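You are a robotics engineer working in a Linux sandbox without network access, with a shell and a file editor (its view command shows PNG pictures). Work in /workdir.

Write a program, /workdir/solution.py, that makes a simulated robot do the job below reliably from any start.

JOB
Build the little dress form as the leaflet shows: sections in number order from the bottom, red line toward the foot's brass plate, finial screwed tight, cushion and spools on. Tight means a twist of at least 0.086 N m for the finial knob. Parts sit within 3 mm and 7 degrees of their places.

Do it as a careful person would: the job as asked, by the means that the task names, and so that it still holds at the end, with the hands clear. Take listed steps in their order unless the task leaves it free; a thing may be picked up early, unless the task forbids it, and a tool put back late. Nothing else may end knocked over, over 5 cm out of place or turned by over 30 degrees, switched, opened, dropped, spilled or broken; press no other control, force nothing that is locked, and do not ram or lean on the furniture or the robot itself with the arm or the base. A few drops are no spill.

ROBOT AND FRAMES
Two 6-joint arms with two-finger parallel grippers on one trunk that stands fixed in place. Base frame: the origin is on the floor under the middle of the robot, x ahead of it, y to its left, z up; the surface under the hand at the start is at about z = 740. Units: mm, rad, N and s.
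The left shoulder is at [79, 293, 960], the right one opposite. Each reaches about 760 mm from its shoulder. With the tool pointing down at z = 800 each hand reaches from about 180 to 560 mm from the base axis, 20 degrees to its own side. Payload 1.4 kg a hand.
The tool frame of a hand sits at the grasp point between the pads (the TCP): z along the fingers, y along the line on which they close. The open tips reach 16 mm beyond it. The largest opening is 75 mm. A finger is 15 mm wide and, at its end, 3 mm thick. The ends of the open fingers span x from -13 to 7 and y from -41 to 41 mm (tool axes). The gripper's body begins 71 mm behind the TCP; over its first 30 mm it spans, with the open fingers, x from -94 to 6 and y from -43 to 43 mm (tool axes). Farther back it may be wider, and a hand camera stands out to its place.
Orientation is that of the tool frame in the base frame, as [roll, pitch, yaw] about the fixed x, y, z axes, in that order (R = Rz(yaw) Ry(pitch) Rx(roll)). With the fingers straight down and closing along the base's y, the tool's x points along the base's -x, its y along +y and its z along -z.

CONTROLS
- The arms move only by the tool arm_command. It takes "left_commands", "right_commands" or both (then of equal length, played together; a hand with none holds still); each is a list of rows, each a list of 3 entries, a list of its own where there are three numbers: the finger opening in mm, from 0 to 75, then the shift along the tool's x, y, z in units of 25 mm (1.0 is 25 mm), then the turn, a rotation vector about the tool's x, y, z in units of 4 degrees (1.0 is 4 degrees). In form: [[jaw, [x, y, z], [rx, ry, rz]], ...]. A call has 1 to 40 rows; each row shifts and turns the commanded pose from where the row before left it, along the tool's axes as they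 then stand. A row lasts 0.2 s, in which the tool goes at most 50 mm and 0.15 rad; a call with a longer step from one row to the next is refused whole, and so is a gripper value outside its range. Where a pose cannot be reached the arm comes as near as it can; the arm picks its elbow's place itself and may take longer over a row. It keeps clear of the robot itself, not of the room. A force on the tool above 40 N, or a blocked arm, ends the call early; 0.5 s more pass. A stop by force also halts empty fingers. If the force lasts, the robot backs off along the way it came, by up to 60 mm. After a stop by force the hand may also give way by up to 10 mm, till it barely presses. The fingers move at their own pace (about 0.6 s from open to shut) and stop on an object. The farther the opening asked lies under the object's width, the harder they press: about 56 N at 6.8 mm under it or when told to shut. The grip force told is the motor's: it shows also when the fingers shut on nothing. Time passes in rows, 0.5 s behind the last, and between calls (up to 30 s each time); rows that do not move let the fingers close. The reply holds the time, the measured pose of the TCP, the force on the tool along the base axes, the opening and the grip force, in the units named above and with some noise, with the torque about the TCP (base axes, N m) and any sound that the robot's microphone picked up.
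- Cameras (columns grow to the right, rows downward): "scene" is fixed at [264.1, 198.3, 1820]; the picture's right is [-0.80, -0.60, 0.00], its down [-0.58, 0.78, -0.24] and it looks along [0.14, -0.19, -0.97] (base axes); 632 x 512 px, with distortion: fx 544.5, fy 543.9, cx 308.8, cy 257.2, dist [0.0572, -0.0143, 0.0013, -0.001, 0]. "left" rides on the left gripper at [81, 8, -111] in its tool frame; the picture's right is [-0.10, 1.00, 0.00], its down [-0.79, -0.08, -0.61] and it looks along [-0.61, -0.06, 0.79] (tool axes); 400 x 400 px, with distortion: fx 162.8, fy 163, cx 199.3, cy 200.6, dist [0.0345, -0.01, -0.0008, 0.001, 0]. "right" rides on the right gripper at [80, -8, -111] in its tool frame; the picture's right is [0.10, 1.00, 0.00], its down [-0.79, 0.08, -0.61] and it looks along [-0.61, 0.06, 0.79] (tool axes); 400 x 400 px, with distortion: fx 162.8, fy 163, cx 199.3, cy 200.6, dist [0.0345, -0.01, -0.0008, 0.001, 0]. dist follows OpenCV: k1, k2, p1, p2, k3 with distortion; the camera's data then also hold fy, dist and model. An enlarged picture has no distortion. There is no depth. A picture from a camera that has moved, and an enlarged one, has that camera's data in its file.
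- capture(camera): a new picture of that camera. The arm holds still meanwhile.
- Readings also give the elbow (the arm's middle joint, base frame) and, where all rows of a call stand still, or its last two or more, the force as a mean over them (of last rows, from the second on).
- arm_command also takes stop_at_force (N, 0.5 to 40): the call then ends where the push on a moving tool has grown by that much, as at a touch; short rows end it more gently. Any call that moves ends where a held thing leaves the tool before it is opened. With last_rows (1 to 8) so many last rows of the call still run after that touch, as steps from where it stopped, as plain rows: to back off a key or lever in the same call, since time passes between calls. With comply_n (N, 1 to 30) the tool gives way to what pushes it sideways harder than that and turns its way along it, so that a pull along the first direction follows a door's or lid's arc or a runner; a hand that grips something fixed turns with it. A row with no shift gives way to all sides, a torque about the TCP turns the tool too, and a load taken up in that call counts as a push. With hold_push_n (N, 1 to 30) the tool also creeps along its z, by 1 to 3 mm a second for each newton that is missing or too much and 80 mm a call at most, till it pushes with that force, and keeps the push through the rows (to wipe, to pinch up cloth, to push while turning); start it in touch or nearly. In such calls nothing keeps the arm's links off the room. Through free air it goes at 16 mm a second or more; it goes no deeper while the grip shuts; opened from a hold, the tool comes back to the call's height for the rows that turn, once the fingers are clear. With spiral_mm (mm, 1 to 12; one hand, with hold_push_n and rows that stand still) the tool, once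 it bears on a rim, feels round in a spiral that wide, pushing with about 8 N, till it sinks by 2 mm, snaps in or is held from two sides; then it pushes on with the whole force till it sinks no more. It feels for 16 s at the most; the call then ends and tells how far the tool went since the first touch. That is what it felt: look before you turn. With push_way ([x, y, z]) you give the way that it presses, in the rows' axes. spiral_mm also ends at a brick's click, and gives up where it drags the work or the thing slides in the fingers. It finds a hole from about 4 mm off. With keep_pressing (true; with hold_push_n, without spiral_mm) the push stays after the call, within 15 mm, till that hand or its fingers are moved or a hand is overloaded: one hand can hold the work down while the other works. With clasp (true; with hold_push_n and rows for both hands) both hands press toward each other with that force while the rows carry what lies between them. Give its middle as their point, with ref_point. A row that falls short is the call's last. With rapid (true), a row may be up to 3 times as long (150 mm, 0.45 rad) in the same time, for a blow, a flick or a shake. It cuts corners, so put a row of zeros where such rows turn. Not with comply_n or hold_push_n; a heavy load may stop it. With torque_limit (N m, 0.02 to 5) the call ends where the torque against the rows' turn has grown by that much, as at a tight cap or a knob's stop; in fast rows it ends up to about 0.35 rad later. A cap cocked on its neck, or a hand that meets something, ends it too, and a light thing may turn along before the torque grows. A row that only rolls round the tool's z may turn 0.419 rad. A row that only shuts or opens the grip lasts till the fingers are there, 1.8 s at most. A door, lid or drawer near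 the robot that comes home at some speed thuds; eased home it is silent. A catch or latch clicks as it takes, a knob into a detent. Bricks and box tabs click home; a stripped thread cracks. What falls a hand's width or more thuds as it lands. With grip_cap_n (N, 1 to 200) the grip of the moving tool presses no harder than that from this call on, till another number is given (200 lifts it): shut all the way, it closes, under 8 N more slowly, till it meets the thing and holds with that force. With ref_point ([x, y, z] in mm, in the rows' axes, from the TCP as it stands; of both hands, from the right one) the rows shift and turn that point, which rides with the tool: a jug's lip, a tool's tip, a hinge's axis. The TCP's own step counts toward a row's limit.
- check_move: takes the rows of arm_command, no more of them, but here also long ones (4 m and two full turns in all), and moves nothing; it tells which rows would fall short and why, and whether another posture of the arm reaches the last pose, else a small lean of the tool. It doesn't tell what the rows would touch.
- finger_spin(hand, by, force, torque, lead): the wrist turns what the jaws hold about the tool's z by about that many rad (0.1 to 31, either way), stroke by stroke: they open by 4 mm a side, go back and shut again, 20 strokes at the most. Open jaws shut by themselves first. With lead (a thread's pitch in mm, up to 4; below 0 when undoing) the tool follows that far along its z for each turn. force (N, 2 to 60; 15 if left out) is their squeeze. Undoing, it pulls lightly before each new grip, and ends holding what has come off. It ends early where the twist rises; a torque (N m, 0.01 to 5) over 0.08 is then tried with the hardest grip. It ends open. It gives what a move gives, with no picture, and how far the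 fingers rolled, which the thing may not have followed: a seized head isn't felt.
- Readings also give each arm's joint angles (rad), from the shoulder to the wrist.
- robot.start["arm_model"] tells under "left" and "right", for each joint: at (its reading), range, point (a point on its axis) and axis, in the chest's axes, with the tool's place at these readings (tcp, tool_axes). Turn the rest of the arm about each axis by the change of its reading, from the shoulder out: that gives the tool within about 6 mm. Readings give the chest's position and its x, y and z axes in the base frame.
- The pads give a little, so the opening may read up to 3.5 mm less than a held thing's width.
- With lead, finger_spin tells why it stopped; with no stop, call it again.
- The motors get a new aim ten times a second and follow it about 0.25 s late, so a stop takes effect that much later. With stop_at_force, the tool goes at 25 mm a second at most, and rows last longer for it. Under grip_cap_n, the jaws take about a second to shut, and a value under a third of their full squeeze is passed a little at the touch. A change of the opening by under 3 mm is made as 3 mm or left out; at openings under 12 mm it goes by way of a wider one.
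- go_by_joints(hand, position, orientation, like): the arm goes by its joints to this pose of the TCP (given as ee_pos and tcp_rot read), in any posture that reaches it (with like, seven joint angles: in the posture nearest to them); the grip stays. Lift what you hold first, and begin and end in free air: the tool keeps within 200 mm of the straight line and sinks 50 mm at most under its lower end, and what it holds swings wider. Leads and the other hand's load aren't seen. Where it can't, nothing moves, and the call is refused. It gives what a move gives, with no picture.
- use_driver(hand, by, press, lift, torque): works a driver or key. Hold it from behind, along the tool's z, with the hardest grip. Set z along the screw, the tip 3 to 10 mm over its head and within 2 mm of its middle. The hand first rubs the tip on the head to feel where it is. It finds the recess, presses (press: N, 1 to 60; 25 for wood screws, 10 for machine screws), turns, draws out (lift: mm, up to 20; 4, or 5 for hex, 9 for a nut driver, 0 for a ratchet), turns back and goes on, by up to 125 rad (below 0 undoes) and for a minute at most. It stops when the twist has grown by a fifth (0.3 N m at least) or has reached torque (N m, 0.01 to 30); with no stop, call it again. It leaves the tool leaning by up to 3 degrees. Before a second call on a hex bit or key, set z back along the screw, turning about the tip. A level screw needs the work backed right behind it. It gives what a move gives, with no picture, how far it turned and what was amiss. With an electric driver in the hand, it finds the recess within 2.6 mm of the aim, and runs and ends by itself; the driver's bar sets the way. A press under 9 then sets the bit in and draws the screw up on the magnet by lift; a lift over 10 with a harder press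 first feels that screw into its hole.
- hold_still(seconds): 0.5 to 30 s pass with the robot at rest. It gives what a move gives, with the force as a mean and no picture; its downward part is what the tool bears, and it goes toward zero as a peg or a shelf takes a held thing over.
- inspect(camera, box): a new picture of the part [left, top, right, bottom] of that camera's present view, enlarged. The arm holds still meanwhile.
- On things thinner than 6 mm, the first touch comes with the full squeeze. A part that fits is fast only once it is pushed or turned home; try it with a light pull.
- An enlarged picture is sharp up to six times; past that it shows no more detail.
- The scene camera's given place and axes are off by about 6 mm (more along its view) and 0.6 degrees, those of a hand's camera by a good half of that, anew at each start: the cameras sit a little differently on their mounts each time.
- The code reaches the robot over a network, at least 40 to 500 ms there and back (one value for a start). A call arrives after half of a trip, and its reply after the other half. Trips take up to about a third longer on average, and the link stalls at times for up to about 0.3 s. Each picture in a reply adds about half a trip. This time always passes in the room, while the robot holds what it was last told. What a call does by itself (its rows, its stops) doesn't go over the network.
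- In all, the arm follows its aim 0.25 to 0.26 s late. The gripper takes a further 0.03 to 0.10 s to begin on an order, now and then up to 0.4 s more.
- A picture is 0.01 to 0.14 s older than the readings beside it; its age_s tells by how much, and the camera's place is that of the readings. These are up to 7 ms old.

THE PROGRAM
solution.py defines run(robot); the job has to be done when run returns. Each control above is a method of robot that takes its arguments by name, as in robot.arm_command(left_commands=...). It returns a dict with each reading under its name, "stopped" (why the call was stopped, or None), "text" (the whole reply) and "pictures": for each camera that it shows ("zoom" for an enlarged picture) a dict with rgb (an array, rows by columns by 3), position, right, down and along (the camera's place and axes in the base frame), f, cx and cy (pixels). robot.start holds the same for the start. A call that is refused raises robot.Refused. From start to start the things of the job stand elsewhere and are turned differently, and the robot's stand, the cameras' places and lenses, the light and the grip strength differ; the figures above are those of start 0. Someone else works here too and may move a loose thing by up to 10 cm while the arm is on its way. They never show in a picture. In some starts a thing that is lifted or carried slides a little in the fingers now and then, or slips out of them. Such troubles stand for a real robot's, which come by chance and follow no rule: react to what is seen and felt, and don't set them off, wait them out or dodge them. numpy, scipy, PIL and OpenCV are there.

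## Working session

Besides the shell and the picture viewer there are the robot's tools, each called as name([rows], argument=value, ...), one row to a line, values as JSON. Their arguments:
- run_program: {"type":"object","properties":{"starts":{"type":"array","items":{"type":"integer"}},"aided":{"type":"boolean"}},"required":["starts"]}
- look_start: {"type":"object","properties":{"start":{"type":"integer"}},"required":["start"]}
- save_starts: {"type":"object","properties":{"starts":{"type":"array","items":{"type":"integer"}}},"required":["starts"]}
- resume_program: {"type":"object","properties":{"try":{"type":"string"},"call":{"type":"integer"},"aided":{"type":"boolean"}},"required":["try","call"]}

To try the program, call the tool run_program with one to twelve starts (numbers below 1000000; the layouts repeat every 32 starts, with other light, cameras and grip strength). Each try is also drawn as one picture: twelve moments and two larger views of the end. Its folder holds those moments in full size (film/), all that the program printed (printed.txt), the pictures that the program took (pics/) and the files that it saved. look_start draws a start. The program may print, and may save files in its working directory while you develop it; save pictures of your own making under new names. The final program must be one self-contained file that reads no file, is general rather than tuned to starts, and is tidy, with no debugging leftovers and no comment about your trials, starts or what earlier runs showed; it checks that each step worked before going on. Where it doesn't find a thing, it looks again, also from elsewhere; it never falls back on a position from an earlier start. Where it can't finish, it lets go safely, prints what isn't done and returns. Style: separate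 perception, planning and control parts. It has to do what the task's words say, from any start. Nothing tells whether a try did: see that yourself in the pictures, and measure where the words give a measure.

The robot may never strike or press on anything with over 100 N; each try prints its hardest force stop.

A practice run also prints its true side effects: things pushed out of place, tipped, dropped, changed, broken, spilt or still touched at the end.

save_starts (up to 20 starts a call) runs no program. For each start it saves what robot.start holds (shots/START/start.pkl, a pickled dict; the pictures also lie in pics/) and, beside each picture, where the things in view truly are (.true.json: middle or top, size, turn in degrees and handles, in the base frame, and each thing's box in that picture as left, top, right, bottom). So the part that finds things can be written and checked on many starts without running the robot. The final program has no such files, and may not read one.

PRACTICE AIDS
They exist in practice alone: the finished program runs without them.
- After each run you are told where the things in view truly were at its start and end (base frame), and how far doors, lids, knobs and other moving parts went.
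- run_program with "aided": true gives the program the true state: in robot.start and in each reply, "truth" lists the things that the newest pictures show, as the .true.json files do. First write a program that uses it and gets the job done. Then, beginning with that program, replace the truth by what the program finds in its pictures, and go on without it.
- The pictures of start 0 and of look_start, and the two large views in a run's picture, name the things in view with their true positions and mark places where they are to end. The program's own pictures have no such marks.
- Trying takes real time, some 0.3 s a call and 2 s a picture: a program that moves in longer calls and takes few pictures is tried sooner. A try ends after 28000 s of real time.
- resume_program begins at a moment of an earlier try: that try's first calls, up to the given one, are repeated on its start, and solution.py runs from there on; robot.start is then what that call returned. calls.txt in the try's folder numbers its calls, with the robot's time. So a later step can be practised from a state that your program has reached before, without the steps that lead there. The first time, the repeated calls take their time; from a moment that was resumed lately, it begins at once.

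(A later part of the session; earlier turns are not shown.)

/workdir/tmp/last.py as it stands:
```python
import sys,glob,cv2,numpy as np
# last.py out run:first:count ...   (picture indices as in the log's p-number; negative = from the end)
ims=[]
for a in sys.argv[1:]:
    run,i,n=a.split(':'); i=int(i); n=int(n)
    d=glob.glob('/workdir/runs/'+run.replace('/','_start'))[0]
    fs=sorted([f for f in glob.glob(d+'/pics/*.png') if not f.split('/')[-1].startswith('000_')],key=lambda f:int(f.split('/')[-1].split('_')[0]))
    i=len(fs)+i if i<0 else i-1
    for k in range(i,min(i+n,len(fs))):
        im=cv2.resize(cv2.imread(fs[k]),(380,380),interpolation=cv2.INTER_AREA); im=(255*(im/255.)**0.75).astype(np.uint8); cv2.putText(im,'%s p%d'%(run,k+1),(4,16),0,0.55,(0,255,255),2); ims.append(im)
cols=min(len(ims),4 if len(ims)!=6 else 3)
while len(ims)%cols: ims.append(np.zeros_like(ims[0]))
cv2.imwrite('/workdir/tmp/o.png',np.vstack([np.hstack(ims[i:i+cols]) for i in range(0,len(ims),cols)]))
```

View /workdir/runs/043_start233/film.png

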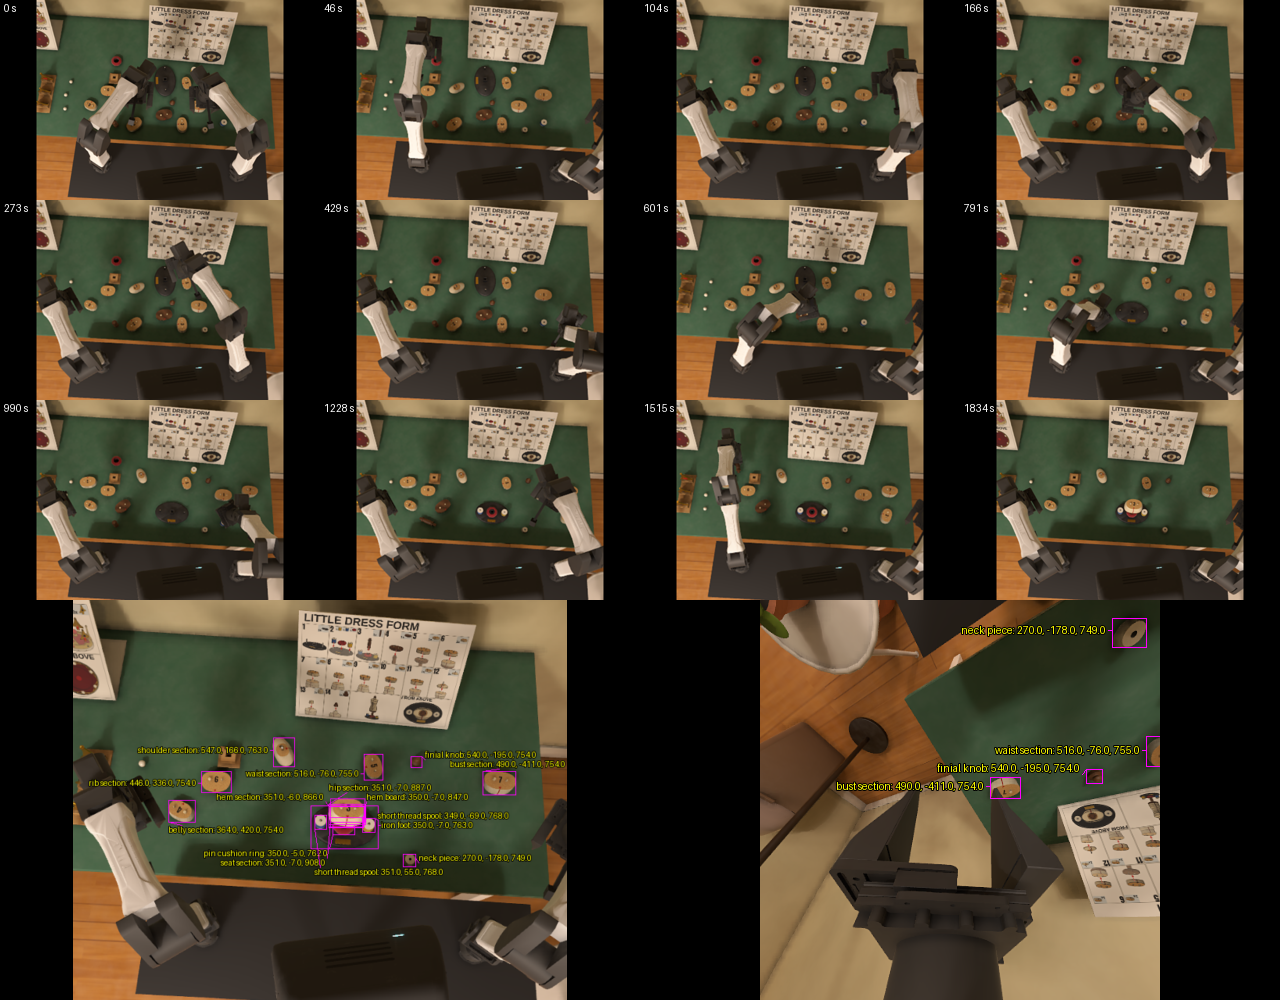

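```bash
cd /workdir && sed -n 1,286p runs/043_start233/log.txt | grep -v "measure" | sed 's/  */ /g' | cut -c1-190 | head -90
```

```text
[c5 p1 t7] fingers left q=1.00 n=114 px=0.26 chi=3
[c7 p3 t7] spot [260. 255. 750.] 13.2959385 
[c7 p3 t7] identify finial 0.81 r0.00 | pole 0.56 r0.00 | pole 0.53 r0.00 | pole 0.49 r0.00 
[c8 p4 t7] spot [307.5 207.5 750. ] 26.066837 
[c8 p4 t7] identify section 3 0.41 r0.00 | section 7 0.38 r0.00 | section 5 0.36 r0.00 | section 6 0.33 r0.00 
[c9 p5 t7] spot [385. 427.5 750. ] 21.951683 
[c9 p5 t7] identify section 4 0.66 r0.00 | section 4 0.47 r0.00 | section 5 0.27 r0.00 | section 5 0.22 r0.00 
[c10 p6 t7] spot [470. 350. 750.] 31.64511 
[c10 p6 t7] identify section 5 0.44 r0.00 | section 5 0.35 r0.00 | section 6 0.22 r0.00 | section 1 0.15 r0.00 
[c11 p7 t7] spot [487.5 217.5 750. ] 22.081152 
[c11 p7 t7] identify shoulder 0.43 r0.00 | shoulder 0.34 r0.00 | section 4 0.32 r0.00 | section 4 0.11 r0.00 
[c12 p8 t7] spot [362.5 75. 750. ] 24.886206 
[c12 p8 t7] identify hem board 0.54 r0.00 | hem board 0.15 r0.00 | pole 0.08 r0.00 | pole 0.08 r0.00 
[c13 p9 t7] spot [537.5 327.5 750. ] 29.597902 
[c13 p9 t7] identify section 2 0.28 r0.00 | section 3 0.22 r0.00 | section 6 0.14 r0.00 | section 6 0.13 r0.00 
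[c14 p10 t7] spot [430. 560. 750.] 6.5822883 
[c14 p10 t7] identify [] 
[c15 p11 t7] spot [425. 40. 750.] 10.431976 
[c15 p11 t7] identify finial 0.24 r0.00 
[c16 p12 t7] spot [505. 550. 750.] 7.081636 
[c16 p12 t7] identify [] 
[c17 p13 t7] spot [537.5 77.5 750. ] 50.810764 
[c17 p13 t7] identify foot 0.29 r0.00 | foot 0.23 r0.00 
[c18 p14 t7] spot [642.5 330. 750. ] 28.446026 
[c18 p14 t7] identify cushion 0.84 r0.00 
[c19 p15 t7] spot [537.5 -37.5 750. ] 28.994518 
[c19 p15 t7] identify section 5 0.45 r0.00 | section 5 0.38 r0.00 | section 4 0.12 r0.00 | section 4 0.06 r0.00 
[c20 p16 t7] spot [622.5 -82.5 750. ] 15.528113 
[c20 p16 t7] identify yellow spool 0.59 r0.00 
[c21 p17 t7] spot [692.5 -65. 750. ] 37.21006 
[c21 p17 t7] identify section 3 0.19 r0.00 | section 3 0.11 r0.00 | section 2 0.11 r0.00 | section 1 0.08 r0.00 
[c24 p18 t17] fingers left q=0.99 n=119 px=0.26 chi=0
[c26 p20 t17] GONE cushion 
[c27 p21 t17] spot [385. 452.5 750. ] 21.554464 
[c27 p21 t17] identify section 5 0.35 r0.00 | section 5 0.29 r0.00 | section 4 0.25 r0.00 | section 4 0.22 r0.00 
[c27 p21 t17] identify cushion 0.66 r0.00 | cushion 0.66 r0.00 | cushion 0.64 r0.00 | cushion 0.62 r0.00 
[c27 p21 t17] hunt cushion 0.66 q=0.66 n=184 px=0.35 0.08 16.24 
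[c27 p21 t17] hunt cushion 0.66 q=0.66 n=182 px=0.36 0.08 16.20 
[c27 p21 t17] hunt cushion 0.64 q=0.64 n=178 px=0.34 0.08 16.72 
[c27 p21 t17] hunt cushion 0.62 q=0.62 n=171 px=0.35 0.08 14.84 
[c28 p22 t17] spot [467.5 372.5 750. ] 29.874521 
[c28 p22 t17] identify section 5 0.29 r0.00 | section 5 0.27 r0.00 | section 4 0.23 r0.00 | section 4 0.23 r0.00 
[c28 p22 t17] identify cushion 0.51 r0.00 | cushion 0.40 r0.00 | cushion 0.39 r0.00 | cushion 0.37 r0.00 
[c29 p23 t17] spot [297.5 322.5 750. ] 6.9414053 
[c29 p23 t17] identify pole 0.24 r0.00 | pole 0.20 r0.00 | pole 0.16 r0.00 
[c29 p23 t17] identify cushion 0.22 r0.00 | cushion 0.10 r0.00 | cushion 0.07 r0.00 | cushion 0.00 r0.00 
[c30 p24 t17] spot [535. 355. 750.] 28.92302 
[c30 p24 t17] identify section 2 0.14 r0.00 | section 5 0.13 r0.00 | section 1 0.12 r0.00 | section 5 0.12 r0.00 
[c30 p24 t17] identify cushion 0.36 r0.00 | cushion 0.34 r0.00 | cushion 0.34 r0.00 | cushion 0.34 r0.00 
[c31 p25 t17] spot [317.5 237.5 750. ] 27.376701 
[c31 p25 t17] identify section 3 0.55 r0.00 | section 5 0.39 r0.00 | section 5 0.38 r0.00 | section 3 0.34 r0.00 
[c31 p25 t17] identify cushion 0.43 r0.00 | cushion 0.36 r0.00 | cushion 0.35 r0.00 | cushion 0.34 r0.00 
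[c32 p26 t17] spot [490. 250. 750.] 21.525753 
[c32 p26 t17] identify shoulder 0.58 r0.00 | shoulder 0.37 r0.00 | section 4 0.29 r0.00 | section 5 0.27 r0.00 
[c32 p26 t17] identify cushion 0.72 r0.00 | cushion 0.53 r0.00 
[c32 p26 t17] hunt cushion 0.72 q=0.72 n=109 px=0.38 0.09 -6.20 
[c33 p27 t17] spot [632.5 355. 750. ] 26.829863 
[c33 p27 t17] identify cushion 0.69 r0.00 
[c33 p27 t17] identify cushion 0.87 r0.00 | cushion 0.85 r0.00 | cushion 0.85 r0.00 | cushion 0.84 r0.00 
[c33 p27 t17] hunt cushion 0.87 q=0.87 n=148 px=0.45 0.51 -19.06 
[c33 p27 t17] hunt cushion 0.85 q=0.85 n=146 px=0.44 0.52 -18.57 
[c33 p27 t17] hunt cushion 0.85 q=0.85 n=146 px=0.46 0.49 -18.84 
[c33 p27 t17] hunt cushion 0.84 q=0.84 n=144 px=0.46 0.50 -18.70 
[c33 p27 t17] hunt cushion 0.83 q=0.83 n=143 px=0.45 0.47 -18.74 
[c34 p28 t17] spot [385. 80. 750.] 25.04746 
[c34 p28 t17] identify hem board 0.48 r0.00 | hem board 0.20 r0.00 
[c35 p29 t17] spot [537.5 95. 750. ] 46.35816 
[c35 p29 t17] identify foot 0.56 r0.00 | foot 0.36 r0.00 
[c36 p30 t17] spot [450. 52.5 750. ] 9.947899 
[c36 p30 t17] identify finial 0.43 r0.00 
[c37 p31 t17] spot [787.5 155. 750. ] 35.320713 
[c37 p31 t17] identify section 3 0.06 r0.00 | section 2 0.06 r0.00 | section 3 0.04 r0.00 | shoulder 0.04 r0.00 
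[c38 p32 t17] spot [562.5 -27.5 750. ] 31.773973 
[c38 p32 t17] identify section 5 0.54 r0.00 | section 5 0.49 r0.00 | section 4 0.37 r0.00 | section 4 0.33 r0.00 
[c39 p33 t17] spot [447.5 -70. 750. ] 25.761484 
[c39 p33 t17] identify section 7 0.50 r0.00 | section 5 0.36 r0.00 | section 6 0.35 r0.00 | section 4 0.32 r0.00 
[c43 p35 t29] spot [492.5 560. 750. ] 6.522503 
[c43 p35 t29] identify foot 0.00 r0.00 | foot 0.00 r0.00 
[c48 p38 t35] spot [345. 560. 750.] 6.627646 
[c48 p38 t35] identify [] 
[c49 p39 t35] spot [420. 572.5 750. ] 6.6297913 
[c49 p39 t35] identify [] 
[c50 p40 t35] spot [682.5 155. 750. ] 27.239344 
[c50 p40 t35] identify section 4 0.10 r0.00 | section 2 0.09 r0.00 | section 2 0.08 r0.00 | section 3 0.07 r0.00 
[c59 p43 t48] spot [530. 322.5 750. ] 27.889395 
[c59 p43 t48] identify section 2 0.24 r0.00 | section 2 0.16 r0.00 | section 5 0.12 r0.00 | section 5 0.11 r0.00 
[c60 p44 t48] spot [485. 207.5 750. ] 21.60755 
[c60 p44 t48] identify shoulder 0.56 r0.00 | shoulder 0.28 r0.00 | section 4 0.26 r0.00 | section 4 0.23 r0.00 
[c61 p45 t48] spot [537.5 65. 750. ] 54.54029 
[c61 p45 t48] identify foot 0.30 r0.00 | foot 0.29 r0.00 
```

```bash
cd /workdir && sed -n 1,345p src/e_eyes.py
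```

```text
from d_belief import *

# ======================================================================================================
# Perception: looking through a wrist camera
# ======================================================================================================

CELL = 2.5
MAP_X, MAP_Y = np.arange(100, 950, CELL), np.arange(-800, 800, CELL)
MAP_POINTS = np.stack(np.meshgrid(MAP_X, MAP_Y, [TABLE], indexing="ij"), -1)[:, :, 0]

# How unsure the first guess at a part is that may lie in any attitude.
TUMBLED = np.array([10.0, 10.0, 10.0, 0.2, 0.2, 0.2])


def note(*words):
    pass


def cells_of(points):
    """The map's rows and columns under points."""
    cells = np.round((points[..., :2] - [MAP_X[0], MAP_Y[0]]) / CELL).astype(int)
    return tuple(np.moveaxis(np.clip(cells, 0, [len(MAP_X) - 1, len(MAP_Y) - 1]), -1, 0))


def around(spot, reach):
    return spot + np.pad(disc(reach, 4), ((0, 0), (0, 1)))


def relief(belief):
    """A map of how high the table and the known parts on it are, without the upper form."""
    heights = np.full(MAP_POINTS.shape[:2], TABLE)
    for name in set(belief.poses) - set(belief.holder):
        points = carry(belief.where(name), SHAPES[name].skin)
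        points = points[points[:, 2] < TABLE + 60]
        np.maximum.at(heights, cells_of(points), points[:, 2])
    return ndimage.grey_closing(heights, 5)


def hovering(shape, poses, ground):
    """How far a shape, at one or many poses, is above a relief."""
    points = shape.patches @ np.swapaxes(poses[..., :3, :3], -1, -2) + poses[..., None, :3, 3]
    return (points[..., 2] - ground[cells_of(points)]).min(-1)


class Eye:
    """Takes the pictures of one wrist camera and turns them into beliefs."""

    def __init__(self, robot, belief, arm):
        self.robot, self.belief, self.arm, self.side = robot, belief, arm, arm.side
        self.wide = View.of(robot.start["pictures"][self.side])
        self.felts, self.tried, self.records = [], [], []

    def develop(self, picture):
        self.arm.read_camera(pose(np.array([picture["right"], picture["down"], picture["along"]]).T,
                                  picture["position"]))
        return View.of(picture)

    def glance(self):
        self.arm.steady()
        self.wide = self.develop(self.robot.capture(camera=self.side)["pictures"][self.side])
        return self.wide

    def pixels(self, points):
        """Where points of the room show in the whole picture."""
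        return self.wide.project(carry(inv(self.belief.camera(self.side)), points))

    def zoom(self, points, border):
        """An enlarged picture of the points with a border (mm) round them."""
        self.arm.steady()
        pixels = np.clip(self.pixels(points), 0, 400)
        distance = norm(np.mean(points, 0) - self.belief.camera(self.side)[:3, 3])
        middle = (pixels.min(0) + pixels.max(0)) / 2
        half = np.clip(np.ptp(pixels, axis=0).max() / 2 + border * self.wide.focal[0] / distance, 34, 199)
        u, v = np.clip(middle, half, 400 - half)
        box = [int(u - half), int(v - half), int(u + half), int(v + half)]
        return self.develop(self.robot.inspect(camera=self.side, box=box)["pictures"]["zoom"])

    def hand_solids(self, gap=None):
        T = inv(self.belief.mount(self.side))
        return [(shape, T) for shape in PALM + finger_shapes(round(self.arm.gap if gap is None else gap))]

    def part_solids(self, *left_out):
        T = inv(self.belief.camera(self.side))
        return [(SHAPES[name], T @ self.belief.where(name)) for name in self.belief.poses if name not in left_out]

    @property
    def felt(self):
        return np.median(self.felts, 0)

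    def learn_felt(self, view):
        """The felt's colour is the commonest one in the middle of the table."""
        points = MAP_POINTS[(abs(MAP_POINTS[..., 0] - 430) < 180) & (abs(MAP_POINTS[..., 1]) < 480)][::7]
        pixels = self.pixels(points)
        u, v = pixels[view.holds(pixels) & (pixels[:, 1] < 175)].astype(int).T
        if len(u) > 300:
            self.felts.append(np.median(colour_features(view.image[v, u]), 0))

    def check_fingers(self):
        """Finds the open fingers in the picture, which tells how the camera sits on the hand."""
        tips = OPEN_FINGERS.vertices[OPEN_FINGERS.vertices[:, 2] > -25]
        view = self.zoom(carry(self.belief.hand(self.side), tips), 3)
        seen, slopes = self.belief.expect(self.side, None)
        doubt, palm = self.belief.doubt(slopes), [(shape, seen) for shape in PALM]
        slack = float(np.clip(3 * math.sqrt(doubt[0, 0]), 2, 7))
        sighting = Sighting(view, OPEN_FINGERS, seen, doubt, palm, False, slack)
        if sighting.quality > 0.45:
            self.belief.absorb(self.side, None, sighting)
        note("fingers", self.side, sighting)

    def before_felt(self, name):
        """Whether the camera has the felt close behind a part."""
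        middle = carry(self.belief.where(name), SHAPES[name].middle)
        ray = middle - self.belief.camera(self.side)[:3, 3]
        return (middle[2] - TABLE) * norm(ray) < -130 * ray[2] and not self.belief.on_foot(name)

    def measure(self, view, name, least=0.5, moved=np.zeros(6)):
        """Refines the pose of a part, which may have moved by a spread; tells whether it showed within that."""
        before = self.belief.covariance.copy()
        self.belief.loosen(name, moved)
        shape, (seen, slopes) = SHAPES[name], self.belief.expect(self.side, name)
        on_felt = self.before_felt(name)
        least *= 0.7 if name == "foot" or lean(self.belief.where(name)) > 1 else 1.0
        doubt, starts = self.belief.doubt(slopes), [seen]
        turn = (name not in ROUND) * math.sqrt(doubt[5, 5])
        spread = math.sqrt(np.trace(doubt[:3, :3]) + (np.trace(doubt[3:5, 3:5]) + turn ** 2) * shape.radius ** 2)
        if spread > (4 if on_felt else 8):
            colouring = Colouring(view, self.felt, self.hand_solids(), table_only=False)
            starts.append(colouring.climb(shape, seen, 2 * doubt)[0])
        if turn > 0.05 and not on_felt:
            starts += [seen @ pose(rz(sign * 1.5 * turn)) for sign in (1, -1)]
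        others, slack = self.hand_solids() + self.part_solids(name), min(1.5 + 1.5 * spread, 6)
        sighting = max((Sighting(view, shape, seen, doubt, others, on_felt, slack, start) for start in starts),
                       key=lambda sighting: sighting.quality)
        ok = sighting.quality > least and sighting.support > 10 and self.belief.absorb(self.side, name, sighting)
        note("measure", name, sighting, ok, spread)
        if not ok:
            self.belief.covariance = before
        return ok

    def in_sight(self, name):
        """The share of a part that the whole picture shows past the hand."""
        points = carry(self.belief.expect(self.side, name)[0], SHAPES[name].patches[::4])
        shown = self.wide.holds(self.wide.project(points), 3) & (points[:, 2] > 30)
        rays = points / np.maximum(points[:, 2:], 1)
        return np.mean(shown & (cast(rays, self.hand_solids())[0] > points[:, 2]))

    def table_masks(self, view, camera, height, hand, parts, fringe=0):
        """Which map cells, lifted to a height, show in a picture, which show felt, and which a known part.

        Things count as wider by a fringe of pixels.
        """
        points = carry(inv(camera), MAP_POINTS + UP * height)
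        pixels = view.project(points)
        bare = felt_share(colour_features(cv2.GaussianBlur(view.image, (0, 0), 0.7)) - self.felt)
        layers = [view.silhouette(hand, 4 + fringe), ndimage.minimum_filter(bare, 2 * fringe + 1),
                  view.silhouette(parts, 2 + fringe)]
        layers = sample(np.dstack(layers).astype(np.float32), pixels)
        steep = camera[2, 3] - TABLE > 0.45 * norm(points, axis=2)
        shown = view.holds(pixels, 2) & (points[..., 2] > 30) & (layers[..., 0] < 0.5) & steep
        return shown, shown & (layers[..., 1] > 0.5), shown & (layers[..., 2] > 0.5)

    def strangers(self, view):
        """Places and half widths of things on the felt that no known part explains, nearest first."""
        camera = self.belief.camera(self.side)
        shown, bare, known = self.table_masks(view, camera, 10, self.hand_solids(), self.part_solids())
        strange = shown & ~bare & ~known & hull_of(bare)
        depth = cv2.GaussianBlur(cv2.distanceTransform(strange.astype(np.uint8), cv2.DIST_L2, 5) * CELL, (0, 0), 1.5)

        def share(mask, reach):
            return cv2.blur(mask.astype(np.float32), (int(2 * reach / CELL),) * 2)

        peaks = (depth == ndimage.maximum_filter(depth, 15)) & (depth > 6.5) & (depth < 80)
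        peaks &= (share(shown, 30) > 0.97) & (share(bare | known, 110) > 0.35 * share(shown, 110))
        peaks &= (abs(MAP_POINTS[..., 0] - 510) < 320) & (abs(MAP_POINTS[..., 1]) < 660)
        found = zip(MAP_POINTS[peaks] + UP * 10, depth[peaks])
        return sorted(found, key=lambda item: norm(item[0] - camera[:3, 3]))

    def candidates(self, colouring, spot):
        """For each kind of part, the best rated place in which it stands over a spot, with its turns there."""
        camera, rated = self.belief.camera(self.side), []
        for name, shape in SHAPES.items():
            ray = spot - camera[:3, 3]
            base = spot + ray / ray[2] * (TABLE + shape.centre[2] - spot[2])
            plain = name in ROUND or name == "pole"
            yaws = [0.0] if plain else np.arange(6) * math.pi / 6
            steps = np.linspace(-0.28, 0.28, 9) * shape.size
            poses = np.array([standing(base[0], base[1], yaw) for yaw in yaws]).repeat(81, 0)
            poses[:, :2, 3] += np.tile(list(itertools.product(steps, steps)), (len(yaws), 1))
            poses = inv(camera) @ poses
            start = poses[colouring.rate(shape, poses).argmax()]
            doubt = np.diag([0.04 * shape.size] * 2 + [0, 0, 0, 0.2 * (not plain)]) ** 2
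            seen, rating = colouring.climb(shape, start, doubt, 60, 3)
            turns = [0, 0.52, 1.05] if name == "pole" else [0] if plain else [0, math.pi]
            rated.append((rating, name, [camera @ seen @ pose(rz(turn)) for turn in turns]))
        return sorted(rated, key=lambda item: -item[0])

    def tumbles(self, colouring, name, spot, reach):
        """For each way in which a dropped part may lie or lean, its best rated pose on whatever is round a spot."""
        shape, random, camera = SHAPES[name], np.random.default_rng(0), self.belief.camera(self.side)
        ground, count, rated = relief(self.belief), int(300 + 100 * (reach / shape.size) ** 2), []
        for rest, yaw in itertools.product([np.eye(3)] + FALLS[name], np.arange(6) * math.tau / 6):
            leans = random.normal(size=(count, 3)) * random.choice([0.02, 0.3], (count, 1)) * [1, 1, 0]
            yaws = np.outer(yaw + random.uniform(-0.55, 0.55, count), UP)
            poses = np.tile(np.eye(4), (count, 1, 1))
            poses[:, :3, :3] = (Rotation.from_rotvec(leans) * Rotation.from_rotvec(yaws)).as_matrix() @ rest
            poses[:, :3, 3] = spot + random.normal(size=(count, 3)) * reach / 2 - poses[:, :3, :3] @ shape.centre
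            poses[:, 2, 3] -= hovering(shape, poses, ground)
            poses = inv(camera) @ poses
            start = poses[colouring.rate(shape, poses).argmax()]
            lever = adjoint(shift(*shape.centre)) * ([0.05 * shape.size] * 3 + [0.2] * 3)
            seen, rating = colouring.climb(shape, start, lever @ lever.T, 120, 5)
            rated.append((rating, name, [camera @ seen]))
        return sorted(rated, key=lambda item: -item[0])

    def fits(self, view, rated, spread):
        """For the well rated poses of parts: how well the edges fit, the name and the sighting; the best first."""
        others, fits = self.hand_solids() + self.part_solids(), [(0.0, None, None)]
        for rating, name, poses in rated:
            if rating <= max(0.55 * rated[0][0], 0):
                break
            for T in poses:
                trial = copy.deepcopy(self.belief)
                trial.put(name, T, spread)
                seen, slopes = trial.expect(self.side, name)
                on_felt = carry(T, SHAPES[name].middle)[2] < TABLE + 60
                sighting = Sighting(view, SHAPES[name], seen, trial.doubt(slopes), others, on_felt, 5.0)
                fits.append((sighting.quality + 0.2 * sighting.marked, name, sighting))
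        note("identify", [(*fit, 0) for fit in sorted(fits[1:], key=lambda fit: -fit[0])])
        return sorted(fits, key=lambda fit: -fit[0])

    def identify(self, spot, half_width, wanted):
        """Looks closely at a spot, and takes a wanted part that is there into the belief; tells whether it did."""
        reach = 105 if half_width > 36 else 66 if half_width > 16 or self.belief.lost else 55
        view = self.zoom(around(spot, reach), 0)
        colouring = Colouring(view, self.felt, self.hand_solids() + self.part_solids())
        note("spot", spot, half_width)
        fit, name, sighting = self.fits(view, self.candidates(colouring, spot)[:5], on_table(20, 0.3))[0]
        if name not in wanted or sighting.quality < (0.5 if name in ("cushion", "foot") else 0.6):
            fit = 0.0
        if fit < 0.85 and any(self.hunt(view, lost, spot, reach / 2, fit + 0.05) for lost in wanted & self.belief.lost):
            return True
        return fit > 0 and self.adopt(name, sighting)

    def hunt(self, view, name, spot, reach, least=0.0):
        """Seeks a lost part in any attitude round a spot; tells whether it is now in the belief."""
        colouring = Colouring(view, self.felt, self.hand_solids(), self.part_solids())
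        for fit, _, sighting in self.fits(view, self.tumbles(colouring, name, spot, reach)[:10], TUMBLED):
            if fit <= max(least, 0.55):
                break
            suited = np.divide(*colouring.cover(SHAPES[name], sighting.pose[None]))[0]
            afloat = hovering(SHAPES[name], self.belief.camera(self.side) @ sighting.pose, relief(self.belief))
            note("hunt", name, fit, sighting, float(suited), float(afloat))
            if fit + suited > 1.22 and abs(afloat) < 15:
                return self.adopt(name, sighting, lean_allowed=True)
        return False

    def adopt(self, name, sighting, lean_allowed=False):
        """Takes a newly seen part into the belief: on the table, unless it is clearly above that."""
        camera, shape = self.belief.camera(self.side), SHAPES[name]
        T = camera @ sighting.pose
        level = lean(T) < 0.1 or not lean_allowed
        rest = shape.resting(rz(heading(T)) if level else T[:3, :3])
        ray = T[:3, 3] - camera[:3, 3]
        rest[:3, 3] = camera[:3, 3] + ray * (TABLE + rest[2, 3] - camera[2, 3]) / ray[2]
        if lean_allowed and T[2, 3] > rest[2, 3] + 8:
            self.belief.put(name, T, TUMBLED)
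        else:
            self.belief.put(name, rest, on_table(30, 0.3) + FALLEN * (not level))
        if not self.belief.absorb(self.side, name, sighting):
            self.belief.forget(name)
        return name in self.belief.poses

    def confirm(self, name, spread):
        """Looks for a part where it is believed to be, and then farther and farther round there.

        A held part may stand before anything, so at last a fainter outline will do for it.
        """
        view = self.zoom(carry(self.belief.where(name), SHAPES[name].vertices), 16)
        looks = [(1, 0.5), (3, 0.55), (7, 0.6)] + [(1, 0.38)] * (name in self.belief.holder)
        return any(self.measure(view, name, least, spread * scale) for scale, least in looks)

    def vacated(self, view, name):
        """The share of a part's believed place that shows bare felt."""
        points = carry(self.belief.expect(self.side, name)[0], SHAPES[name].patches)
        colours = sample(view.image, view.project(points)[None])
        return felt_share(colour_features(colours) - self.felt).mean()

    def sweep(self, fixed=(), for_chart=False):
        """Takes a whole picture, checks the parts in it that aren't fixed, and names the things that are new."""
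        view = self.glance()
        self.learn_felt(view)
        if for_chart:
            self.records.append((view, self.arm.q, self.belief.pushed[self.side], self.arm.gap))
        for name in sorted(self.belief.poses, key=lambda name: -SHAPES[name].size):
            if name in fixed or name in self.belief.holder or self.in_sight(name) < (0.6 if name == "foot" else 0.9):
                continue
            if not self.measure(view, name) and self.vacated(view, name) > 0.25:
                if not self.confirm(name, on_table(2.5, 0.07)):
                    note("GONE", name)
                    self.belief.forget(name)
        seen_here = []
        while wanted := set(SHAPES) - set(self.belief.poses) - set(fixed):
            spots = [(spot, width) for spot, width in self.strangers(view)
                     if all(norm(spot - other) > 25 for other in seen_here)
                     and sum(norm(spot - other) < 30 for other in self.tried) < 2]
            if not spots:
                break
            seen_here.append(spots[0][0])
            if not self.identify(*spots[0], wanted):
                self.tried.append(spots[0][0])
        if "foot" in self.belief.poses and self.in_sight("foot") > 0.7:
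            spot = self.belief.where("foot")[:3, 3] + UP * 20
            for name in self.belief.lost - set(fixed):
                self.hunt(self.zoom(around(spot, 115), 0), name, spot, 85)


def chart_table(eyes, belief):
    """From the pictures kept for it: the mask of the table top, and points on all things that aren't parts."""
    levels = [4, 14, 26, 42, 62, 90, 130, 180, 250]
    clear = np.zeros((len(levels), *MAP_POINTS.shape[:2]), bool)
    foreign = np.zeros(MAP_POINTS.shape[:2], bool)
    watched = foreign.copy()
    for eye in eyes:
        for view, q, pushed, gap in eye.records:
            camera, hand = belief.hand(eye.side, q, pushed) @ belief.mount(eye.side), eye.hand_solids(gap)
            parts = [(SHAPES[name], inv(camera) @ T) for name, T in belief.poses.items()]
            for level, height in enumerate(levels[:-1]):
                shown, bare, known = eye.table_masks(view, camera, height, hand, parts, 3)
                clear[level] |= bare
                if level == 0:
                    foreign |= shown & ~bare & ~known
                    watched |= shown
    clear[-1] = True
    labels = ndimage.label(ndimage.binary_opening(clear[0], iterations=2))[0]
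    top = hull_of(labels == np.bincount(labels[labels > 0]).argmax())
    taken = np.zeros(top.shape, np.uint8)
    for name, T in belief.poses.items():
        cells = np.column_stack(cells_of(carry(T, SHAPES[name].vertices))[::-1])
        cv2.fillConvexPoly(taken, cv2.convexHull(cells.astype(np.int32)), 1)
    blocked = (foreign | ~watched) & ~clear[0] & ~ndimage.binary_dilation(taken, iterations=6)
    blocked = ndimage.binary_opening(blocked & (ndimage.binary_erosion(top, iterations=4) | (MAP_POINTS[..., 0] > 480)))
    heights = np.array(levels)[clear.argmax(0)] * blocked
    points = []
    for height in range(4, 250, 8):
        solid = heights > height
```

```bash
cd /workdir && python3 tmp/last.py 043/233:2:8 && sed -n 1,167p src/d_belief.py
```

```text
from c_vision import *

# ======================================================================================================
# Perception: what is known of the arms and the parts
# ======================================================================================================

# How an arm's true pose departs from its readings: joint offsets, sag per N m, play, a rest that changes with
# the posture, and twists of the shoulder and of the camera on its mount. Usual values and their spread.
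OFFSET, SAG, PLAY, REST, STAND, SEAT = (slice(6 * i, 6 * i + 6) for i in range(6))
ARM_USUAL = np.concatenate([
    [0, 0.005, 0, 0, 0, 0], [0, 0.0007, 0.0005, 0.009, 0.015, 0], [-0.003, -0.0008, 0, 0, -0.0016, -0.0006],
    np.zeros(6), [0, 0, 0, -0.0015, -0.016, 0], np.zeros(6)])
ARM_SPREAD = np.concatenate([
    [0.012, 0.01, 0.01, 0.045, 0.035, 0.045], [0, 0.0006, 0.0006, 0.006, 0.008, 0], [0.0012] + [0.0008] * 5,
    [0.0015, 0.001, 0.001, 0.0013, 0.0016, 0.0016], [11, 4, 5, 0.003, 0.006, 0.001], [3, 3, 6, 0.006, 0.006, 0.006]])
# How much less sure the pose of a fallen part is.
FALLEN = np.array([0, 0, 1.5, 0.08, 0.08, 0])


class Setback(Exception):
    """A step did not work out as planned."""


def on_table(across, turn):
    """The spread of a part that stands on the table."""
    return np.array([across, across, 0.1, 0.002, 0.002, turn])


class Belief:
    """A Kalman filter over the calibration of both arms and the poses of the parts."""

    def __init__(self):
        sizes = {**{side: len(ARM_USUAL) for side in SIDES}, **{name: 6 for name in SHAPES}}
        ends = np.cumsum(list(sizes.values()))
        self.slot = {key: slice(end - size, end) for (key, size), end in zip(sizes.items(), ends)}
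        self.covariance = np.diag(np.concatenate([ARM_SPREAD, ARM_SPREAD, np.zeros(6 * len(SHAPES))]) ** 2)
        self.arm = {side: ARM_USUAL.copy() for side in SIDES}
        self.q, self.pushed = {side: np.zeros(6) for side in SIDES}, {side: np.zeros(6) for side in SIDES}
        self.borne, self.poses, self.holder, self.met = dict.fromkeys(SIDES, 0.0), {}, {}, set()

    def read(self, side, q, lag, borne):
        """Takes in an arm's joint angles, how far they trail their command, and the weight that it bears."""
        kept = math.exp(-norm(q - self.q[side]) / 0.5)
        rest = np.arange(REST.start, REST.stop) + self.slot[side].start
        self.arm[side][REST] *= kept
        self.covariance[rest] *= kept
        self.covariance[:, rest] *= kept
        self.covariance[rest, rest] += (1 - kept ** 2) * ARM_SPREAD[REST] ** 2
        self.q[side], self.pushed[side], self.borne[side] = q, np.clip(lag / 0.004, -1, 1), borne

    def hand(self, side, q=None, pushed=None):
        """The true pose of a tool, now or at other joint readings."""
        arm = self.arm[side]
        q = self.q[side] if q is None else q
        pushed = self.pushed[side] if pushed is None else pushed
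        rest = arm[REST] * math.exp(-norm(q - self.q[side]) / 0.5)
        torques = gravity_torques(*chain(side, q), self.borne[side])
        true = q + arm[OFFSET] + arm[SAG] * torques + arm[PLAY] * pushed + rest
        return shift(*SHOULDER[side]) @ nudge(arm[STAND]) @ shift(*-SHOULDER[side]) @ forward(side, true)

    def mount(self, side):
        return MOUNT[side] @ nudge(self.arm[side][SEAT])

    def camera(self, side):
        return self.hand(side) @ self.mount(side)

    def readings_for(self, side, T):
        """The joint readings at which the tool truly has the pose T, and their margin to the limits."""
        told = T
        for _ in range(3):
            q = joints(side, told)[0]
            told = forward(side, q) @ inv(self.hand(side, q)) @ T
        return joints(side, told)

    def where(self, name):
        if name not in self.poses:
            raise Setback(f"the {name} has gone from its place")
        return self.hand(self.holder[name]) @ self.poses[name] if name in self.holder else self.poses[name]

    @property
    def lost(self):
        return self.met - set(self.poses)

    def fallen(self, name):
        return name not in self.holder and lean(self.poses[name]) > 0.5

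    def on_foot(self, name):
        """Whether a part is on or over the foot."""
        if name == "foot" or "foot" not in self.poses or self.fallen(name):
            return False
        return norm((self.where(name) - self.where("foot"))[:2, 3]) < 70

    def put(self, name, T, spread, holder=None):
        """Starts afresh on a part; a held part's pose is given in the tool's frame."""
        self.forget(name)
        self.poses[name] = T
        self.met.add(name)
        if holder:
            self.holder[name] = holder
        slot = self.slot[name]
        self.covariance[slot], self.covariance[:, slot] = 0, 0
        self.loosen(name, spread + FALLEN * self.fallen(name))

    def put_on(self, name, under, T, spread):
        """Starts afresh on a part that rests on another, and so shares that one's errors."""
        self.put(name, T, spread)
        own, other, carried = self.slot[name], self.slot[under], adjoint(inv(T) @ self.poses[under])
        shared = carried @ self.covariance[other]
        self.covariance[own] += shared
        self.covariance[:, own] += shared.T
        self.covariance[own, own] += shared[:, other] @ carried.T

    def loosen(self, name, spread):
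        """Allows for a part having moved. The pole's turn, which hardly shows, is kept by fingers and socket."""
        if name == "pole" and (name in self.holder or self.on_foot(name)):
            spread = spread * [1, 1, 1, 1, 1, 0]
        shape = SHAPES[name]
        level = adjoint(pose(self.poses[name][:3, :3].T, shape.middle) if self.fallen(name) else np.eye(4))
        self.covariance[self.slot[name], self.slot[name]] += level @ np.diag(np.square(spread)) @ level.T

    def forget(self, name):
        self.poses.pop(name, None)
        self.holder.pop(name, None)

    def hand_slopes(self, side):
        """How the state twists a tool, in the base frame."""
        T, points, axes = chain(side, self.q[side])
        screws = np.hstack([np.cross(points, axes), axes]).T
        slopes = np.zeros((6, len(self.covariance)))
        slopes[:, self.slot[side]] = np.hstack([
            screws, screws * gravity_torques(T, points, axes, self.borne[side]), screws * self.pushed[side], screws,
            adjoint(shift(*SHOULDER[side])), np.zeros((6, 6))])
        return slopes

    def expect(self, side, name):
        """The pose of a part (None: of the hand itself) in a camera, and how the state twists it."""
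        T = self.hand(side) if name is None else self.where(name)
        seen = inv(self.camera(side)) @ T
        slopes = np.zeros((6, len(self.covariance)))
        if name is not None:
            moved = self.hand_slopes(self.holder[name]) if name in self.holder else 0
            slopes = adjoint(inv(T)) @ (moved - self.hand_slopes(side))
            slopes[:, self.slot[name]] = np.eye(6)
        slopes[:, self.slot[side]][:, SEAT] = -adjoint(inv(seen))
        return seen, slopes

    def doubt(self, slopes):
        return slopes @ self.covariance @ slopes.T

    def absorb(self, side, name, sighting, gate=40.0):
        """Corrects the state by a sighting, unless that is too unlikely; tells whether it did."""
        expected, slopes = self.expect(side, name)
        change, noise = sighting.measurement(expected)
        noise[5, 5] += 1.0 if name in ROUND else 0.0
        weight = np.linalg.inv(self.doubt(slopes) + noise)
        self.surprise = change @ weight @ change  # dev
        if change @ weight @ change > gate:
            return False
        shared = self.covariance @ slopes.T
        step = shared @ weight @ change
        self.covariance -= shared @ weight @ shared.T
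        self.covariance = (self.covariance + self.covariance.T) / 2
        for key in SIDES:
            self.arm[key] += step[self.slot[key]]
        for key in self.poses:
            self.poses[key] = self.poses[key] @ nudge(step[self.slot[key]])
        return True
```

View /workdir/tmp/o.png

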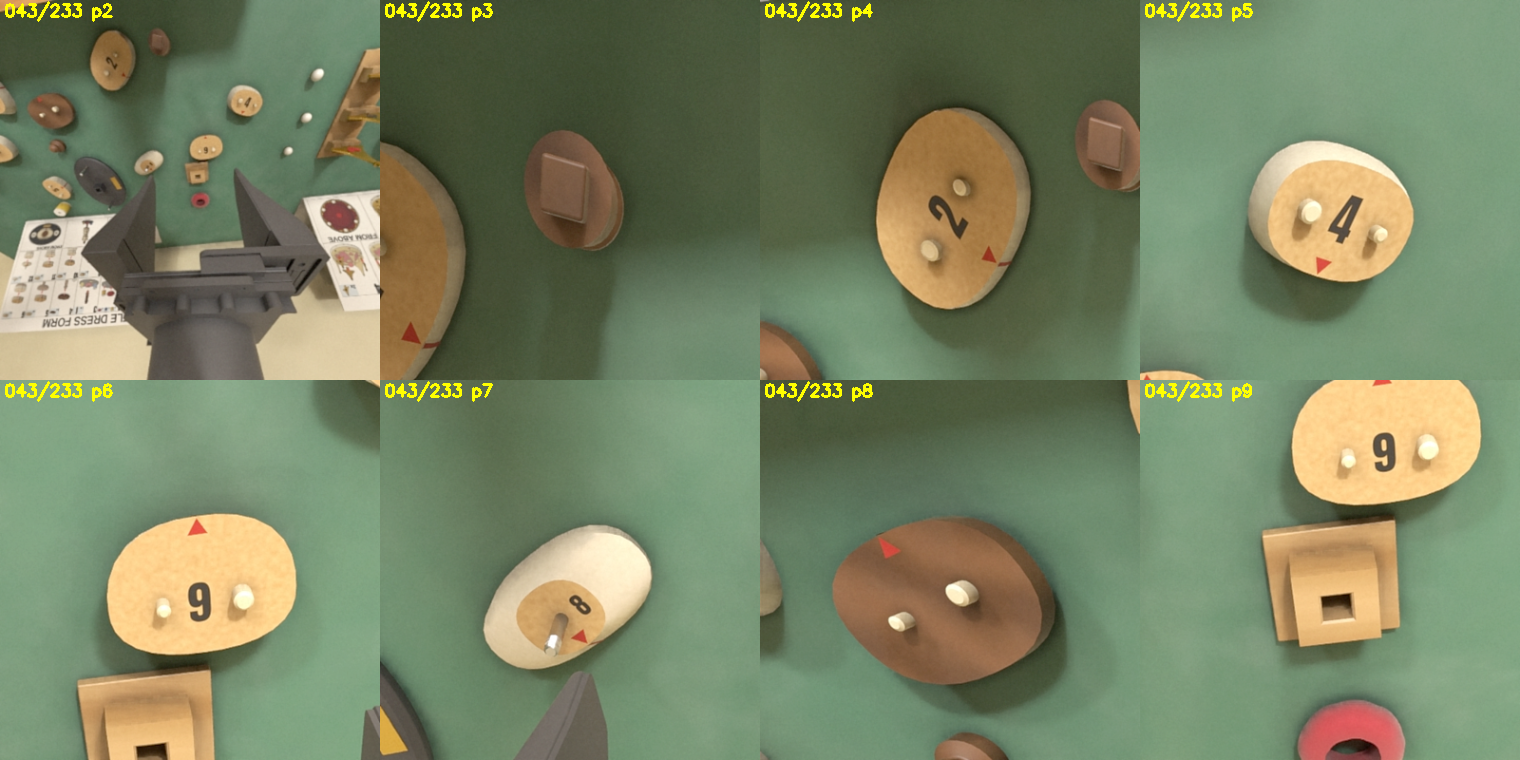

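```bash
cd /workdir && sed -n 1183,1226p runs/043_start233/log.txt | sed 's/  */ /g' | cut -c1-150 | head -44; python3 tmp/last.py 043/233:355:8
```

```text
[c773 p354 t1164] ===== add pole 
[c773 p354 t1164] plan pole fit left 2.83 0.21 0.01 
[c778 p355 t1174] measure pole q=0.32 n=78 px=0.25 False 2.65 chi=3
[c778 p355 t1174] measure pole q=0.32 n=77 px=0.25 False 6.72 chi=3
[c778 p355 t1174] measure pole q=0.41 n=96 px=0.25 False 15.35 chi=3
[c778 p355 t1174] SETBACK the pole isn't where it was 
[c780 p356 t1175] measure section 2 q=0.87 n=48 px=2.41 True 1.76 chi=2
[c780 p356 t1175] measure hem board q=0.72 n=82 px=1.38 True 0.98 chi=2
[c780 p356 t1175] measure section 6 q=0.77 n=59 px=1.85 True 0.77 chi=2
[c781 p357 t1175] spot [260. 320. 750.] 15.033438 
[c781 p357 t1175] identify pole 0.68 r0.00 | pole 0.64 r0.00 | pole 0.53 r0.00 
[c781 p357 t1175] identify pole 0.67 r0.00 | pole 0.61 r0.00 | pole 0.49 r0.00 | pole 0.45 r0.00 
[c781 p357 t1175] ===== add pole 
[c781 p357 t1175] plan pole fit right 2.68 0.68 0.01 
[c787 p358 t1190] measure pole q=0.76 n=208 px=0.29 True 2.76 chi=2
[c788 p359 t1190] measure section 2 q=0.86 n=50 px=2.38 True 1.71 chi=2
[c788 p359 t1190] measure hem board q=0.94 n=148 px=1.06 True 0.87 chi=3
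[c788 p359 t1190] measure section 6 q=0.80 n=70 px=1.67 True 0.70 chi=2
[c788 p359 t1190] measure section 4 q=0.86 n=43 px=2.06 True 0.77 chi=2
[c789 p359 t1195] settle [ 2.1 -0.2 0.2] 
[c790 p359 t1199] settle [-0.1 -2.3 -2.2] 
[c792 p360 t1200] measure pole q=0.72 n=223 px=0.31 True 1.65 chi=4
[c792 p360 t1200] at [ 0.1 0.4 -4.7] 
[c793 p360 t1202] again glide [0.5 1.7 4.9] 
[c794 p360 t1203] again glide [-0. 0.5 3.5] 
[c795 p360 t1207] again ease [0.3 1.6 3.7] 
[c796 p360 t1208] again glide [0.3 1.2 2.2] 
[c797 p360 t1210] gripped pole gap 0.00 width 11.40 force [ 0.1 -0.9 -0.7] moved [0.1 0.6 1. ] 
[c797 p360 t1210] SETBACK the fingers didn't close on the pole 
[c800 p361 t1212] measure section 2 q=0.83 n=44 px=2.38 True 1.93 chi=2
[c800 p361 t1212] measure hem board q=0.91 n=145 px=1.07 True 0.85 chi=1
[c800 p361 t1212] measure section 6 q=0.77 n=65 px=1.67 True 0.70 chi=1
[c800 p361 t1212] measure pole q=0.08 n=8 px=1.03 False 0.85 chi=1
[c801 p362 t1212] measure pole q=0.10 n=29 px=0.30 False 3.74 chi=1
[c801 p362 t1212] measure pole q=0.20 n=59 px=0.30 False 10.96 chi=1
[c801 p362 t1212] measure pole q=0.12 n=34 px=0.30 False 25.52 chi=1
[c801 p362 t1212] GONE pole 
[c801 p362 t1212] measure section 4 q=0.81 n=40 px=2.06 True 0.76 chi=1
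[c802 p363 t1212] spot [275. 332.5 750. ] 11.520191 
[c802 p363 t1212] identify finial 0.09 r0.00 
[c802 p363 t1212] identify pole 0.48 r0.00 | pole 0.35 r0.00 | pole 0.35 r0.00 | pole 0.34 r0.00 
[c803 p364 t1212] spot [495. 307.5 750. ] 21.387037 
[c803 p364 t1212] identify section 4 0.17 r0.00 | section 5 0.15 r0.00 | section 5 0.14 r0.00 | section 6 0.14 r0.00 
[c803 p364 t1212] identify pole 0.18 r0.00 | pole 0.18 r0.00 | pole 0.17 r0.00 | pole 0.13 r0.00 
```

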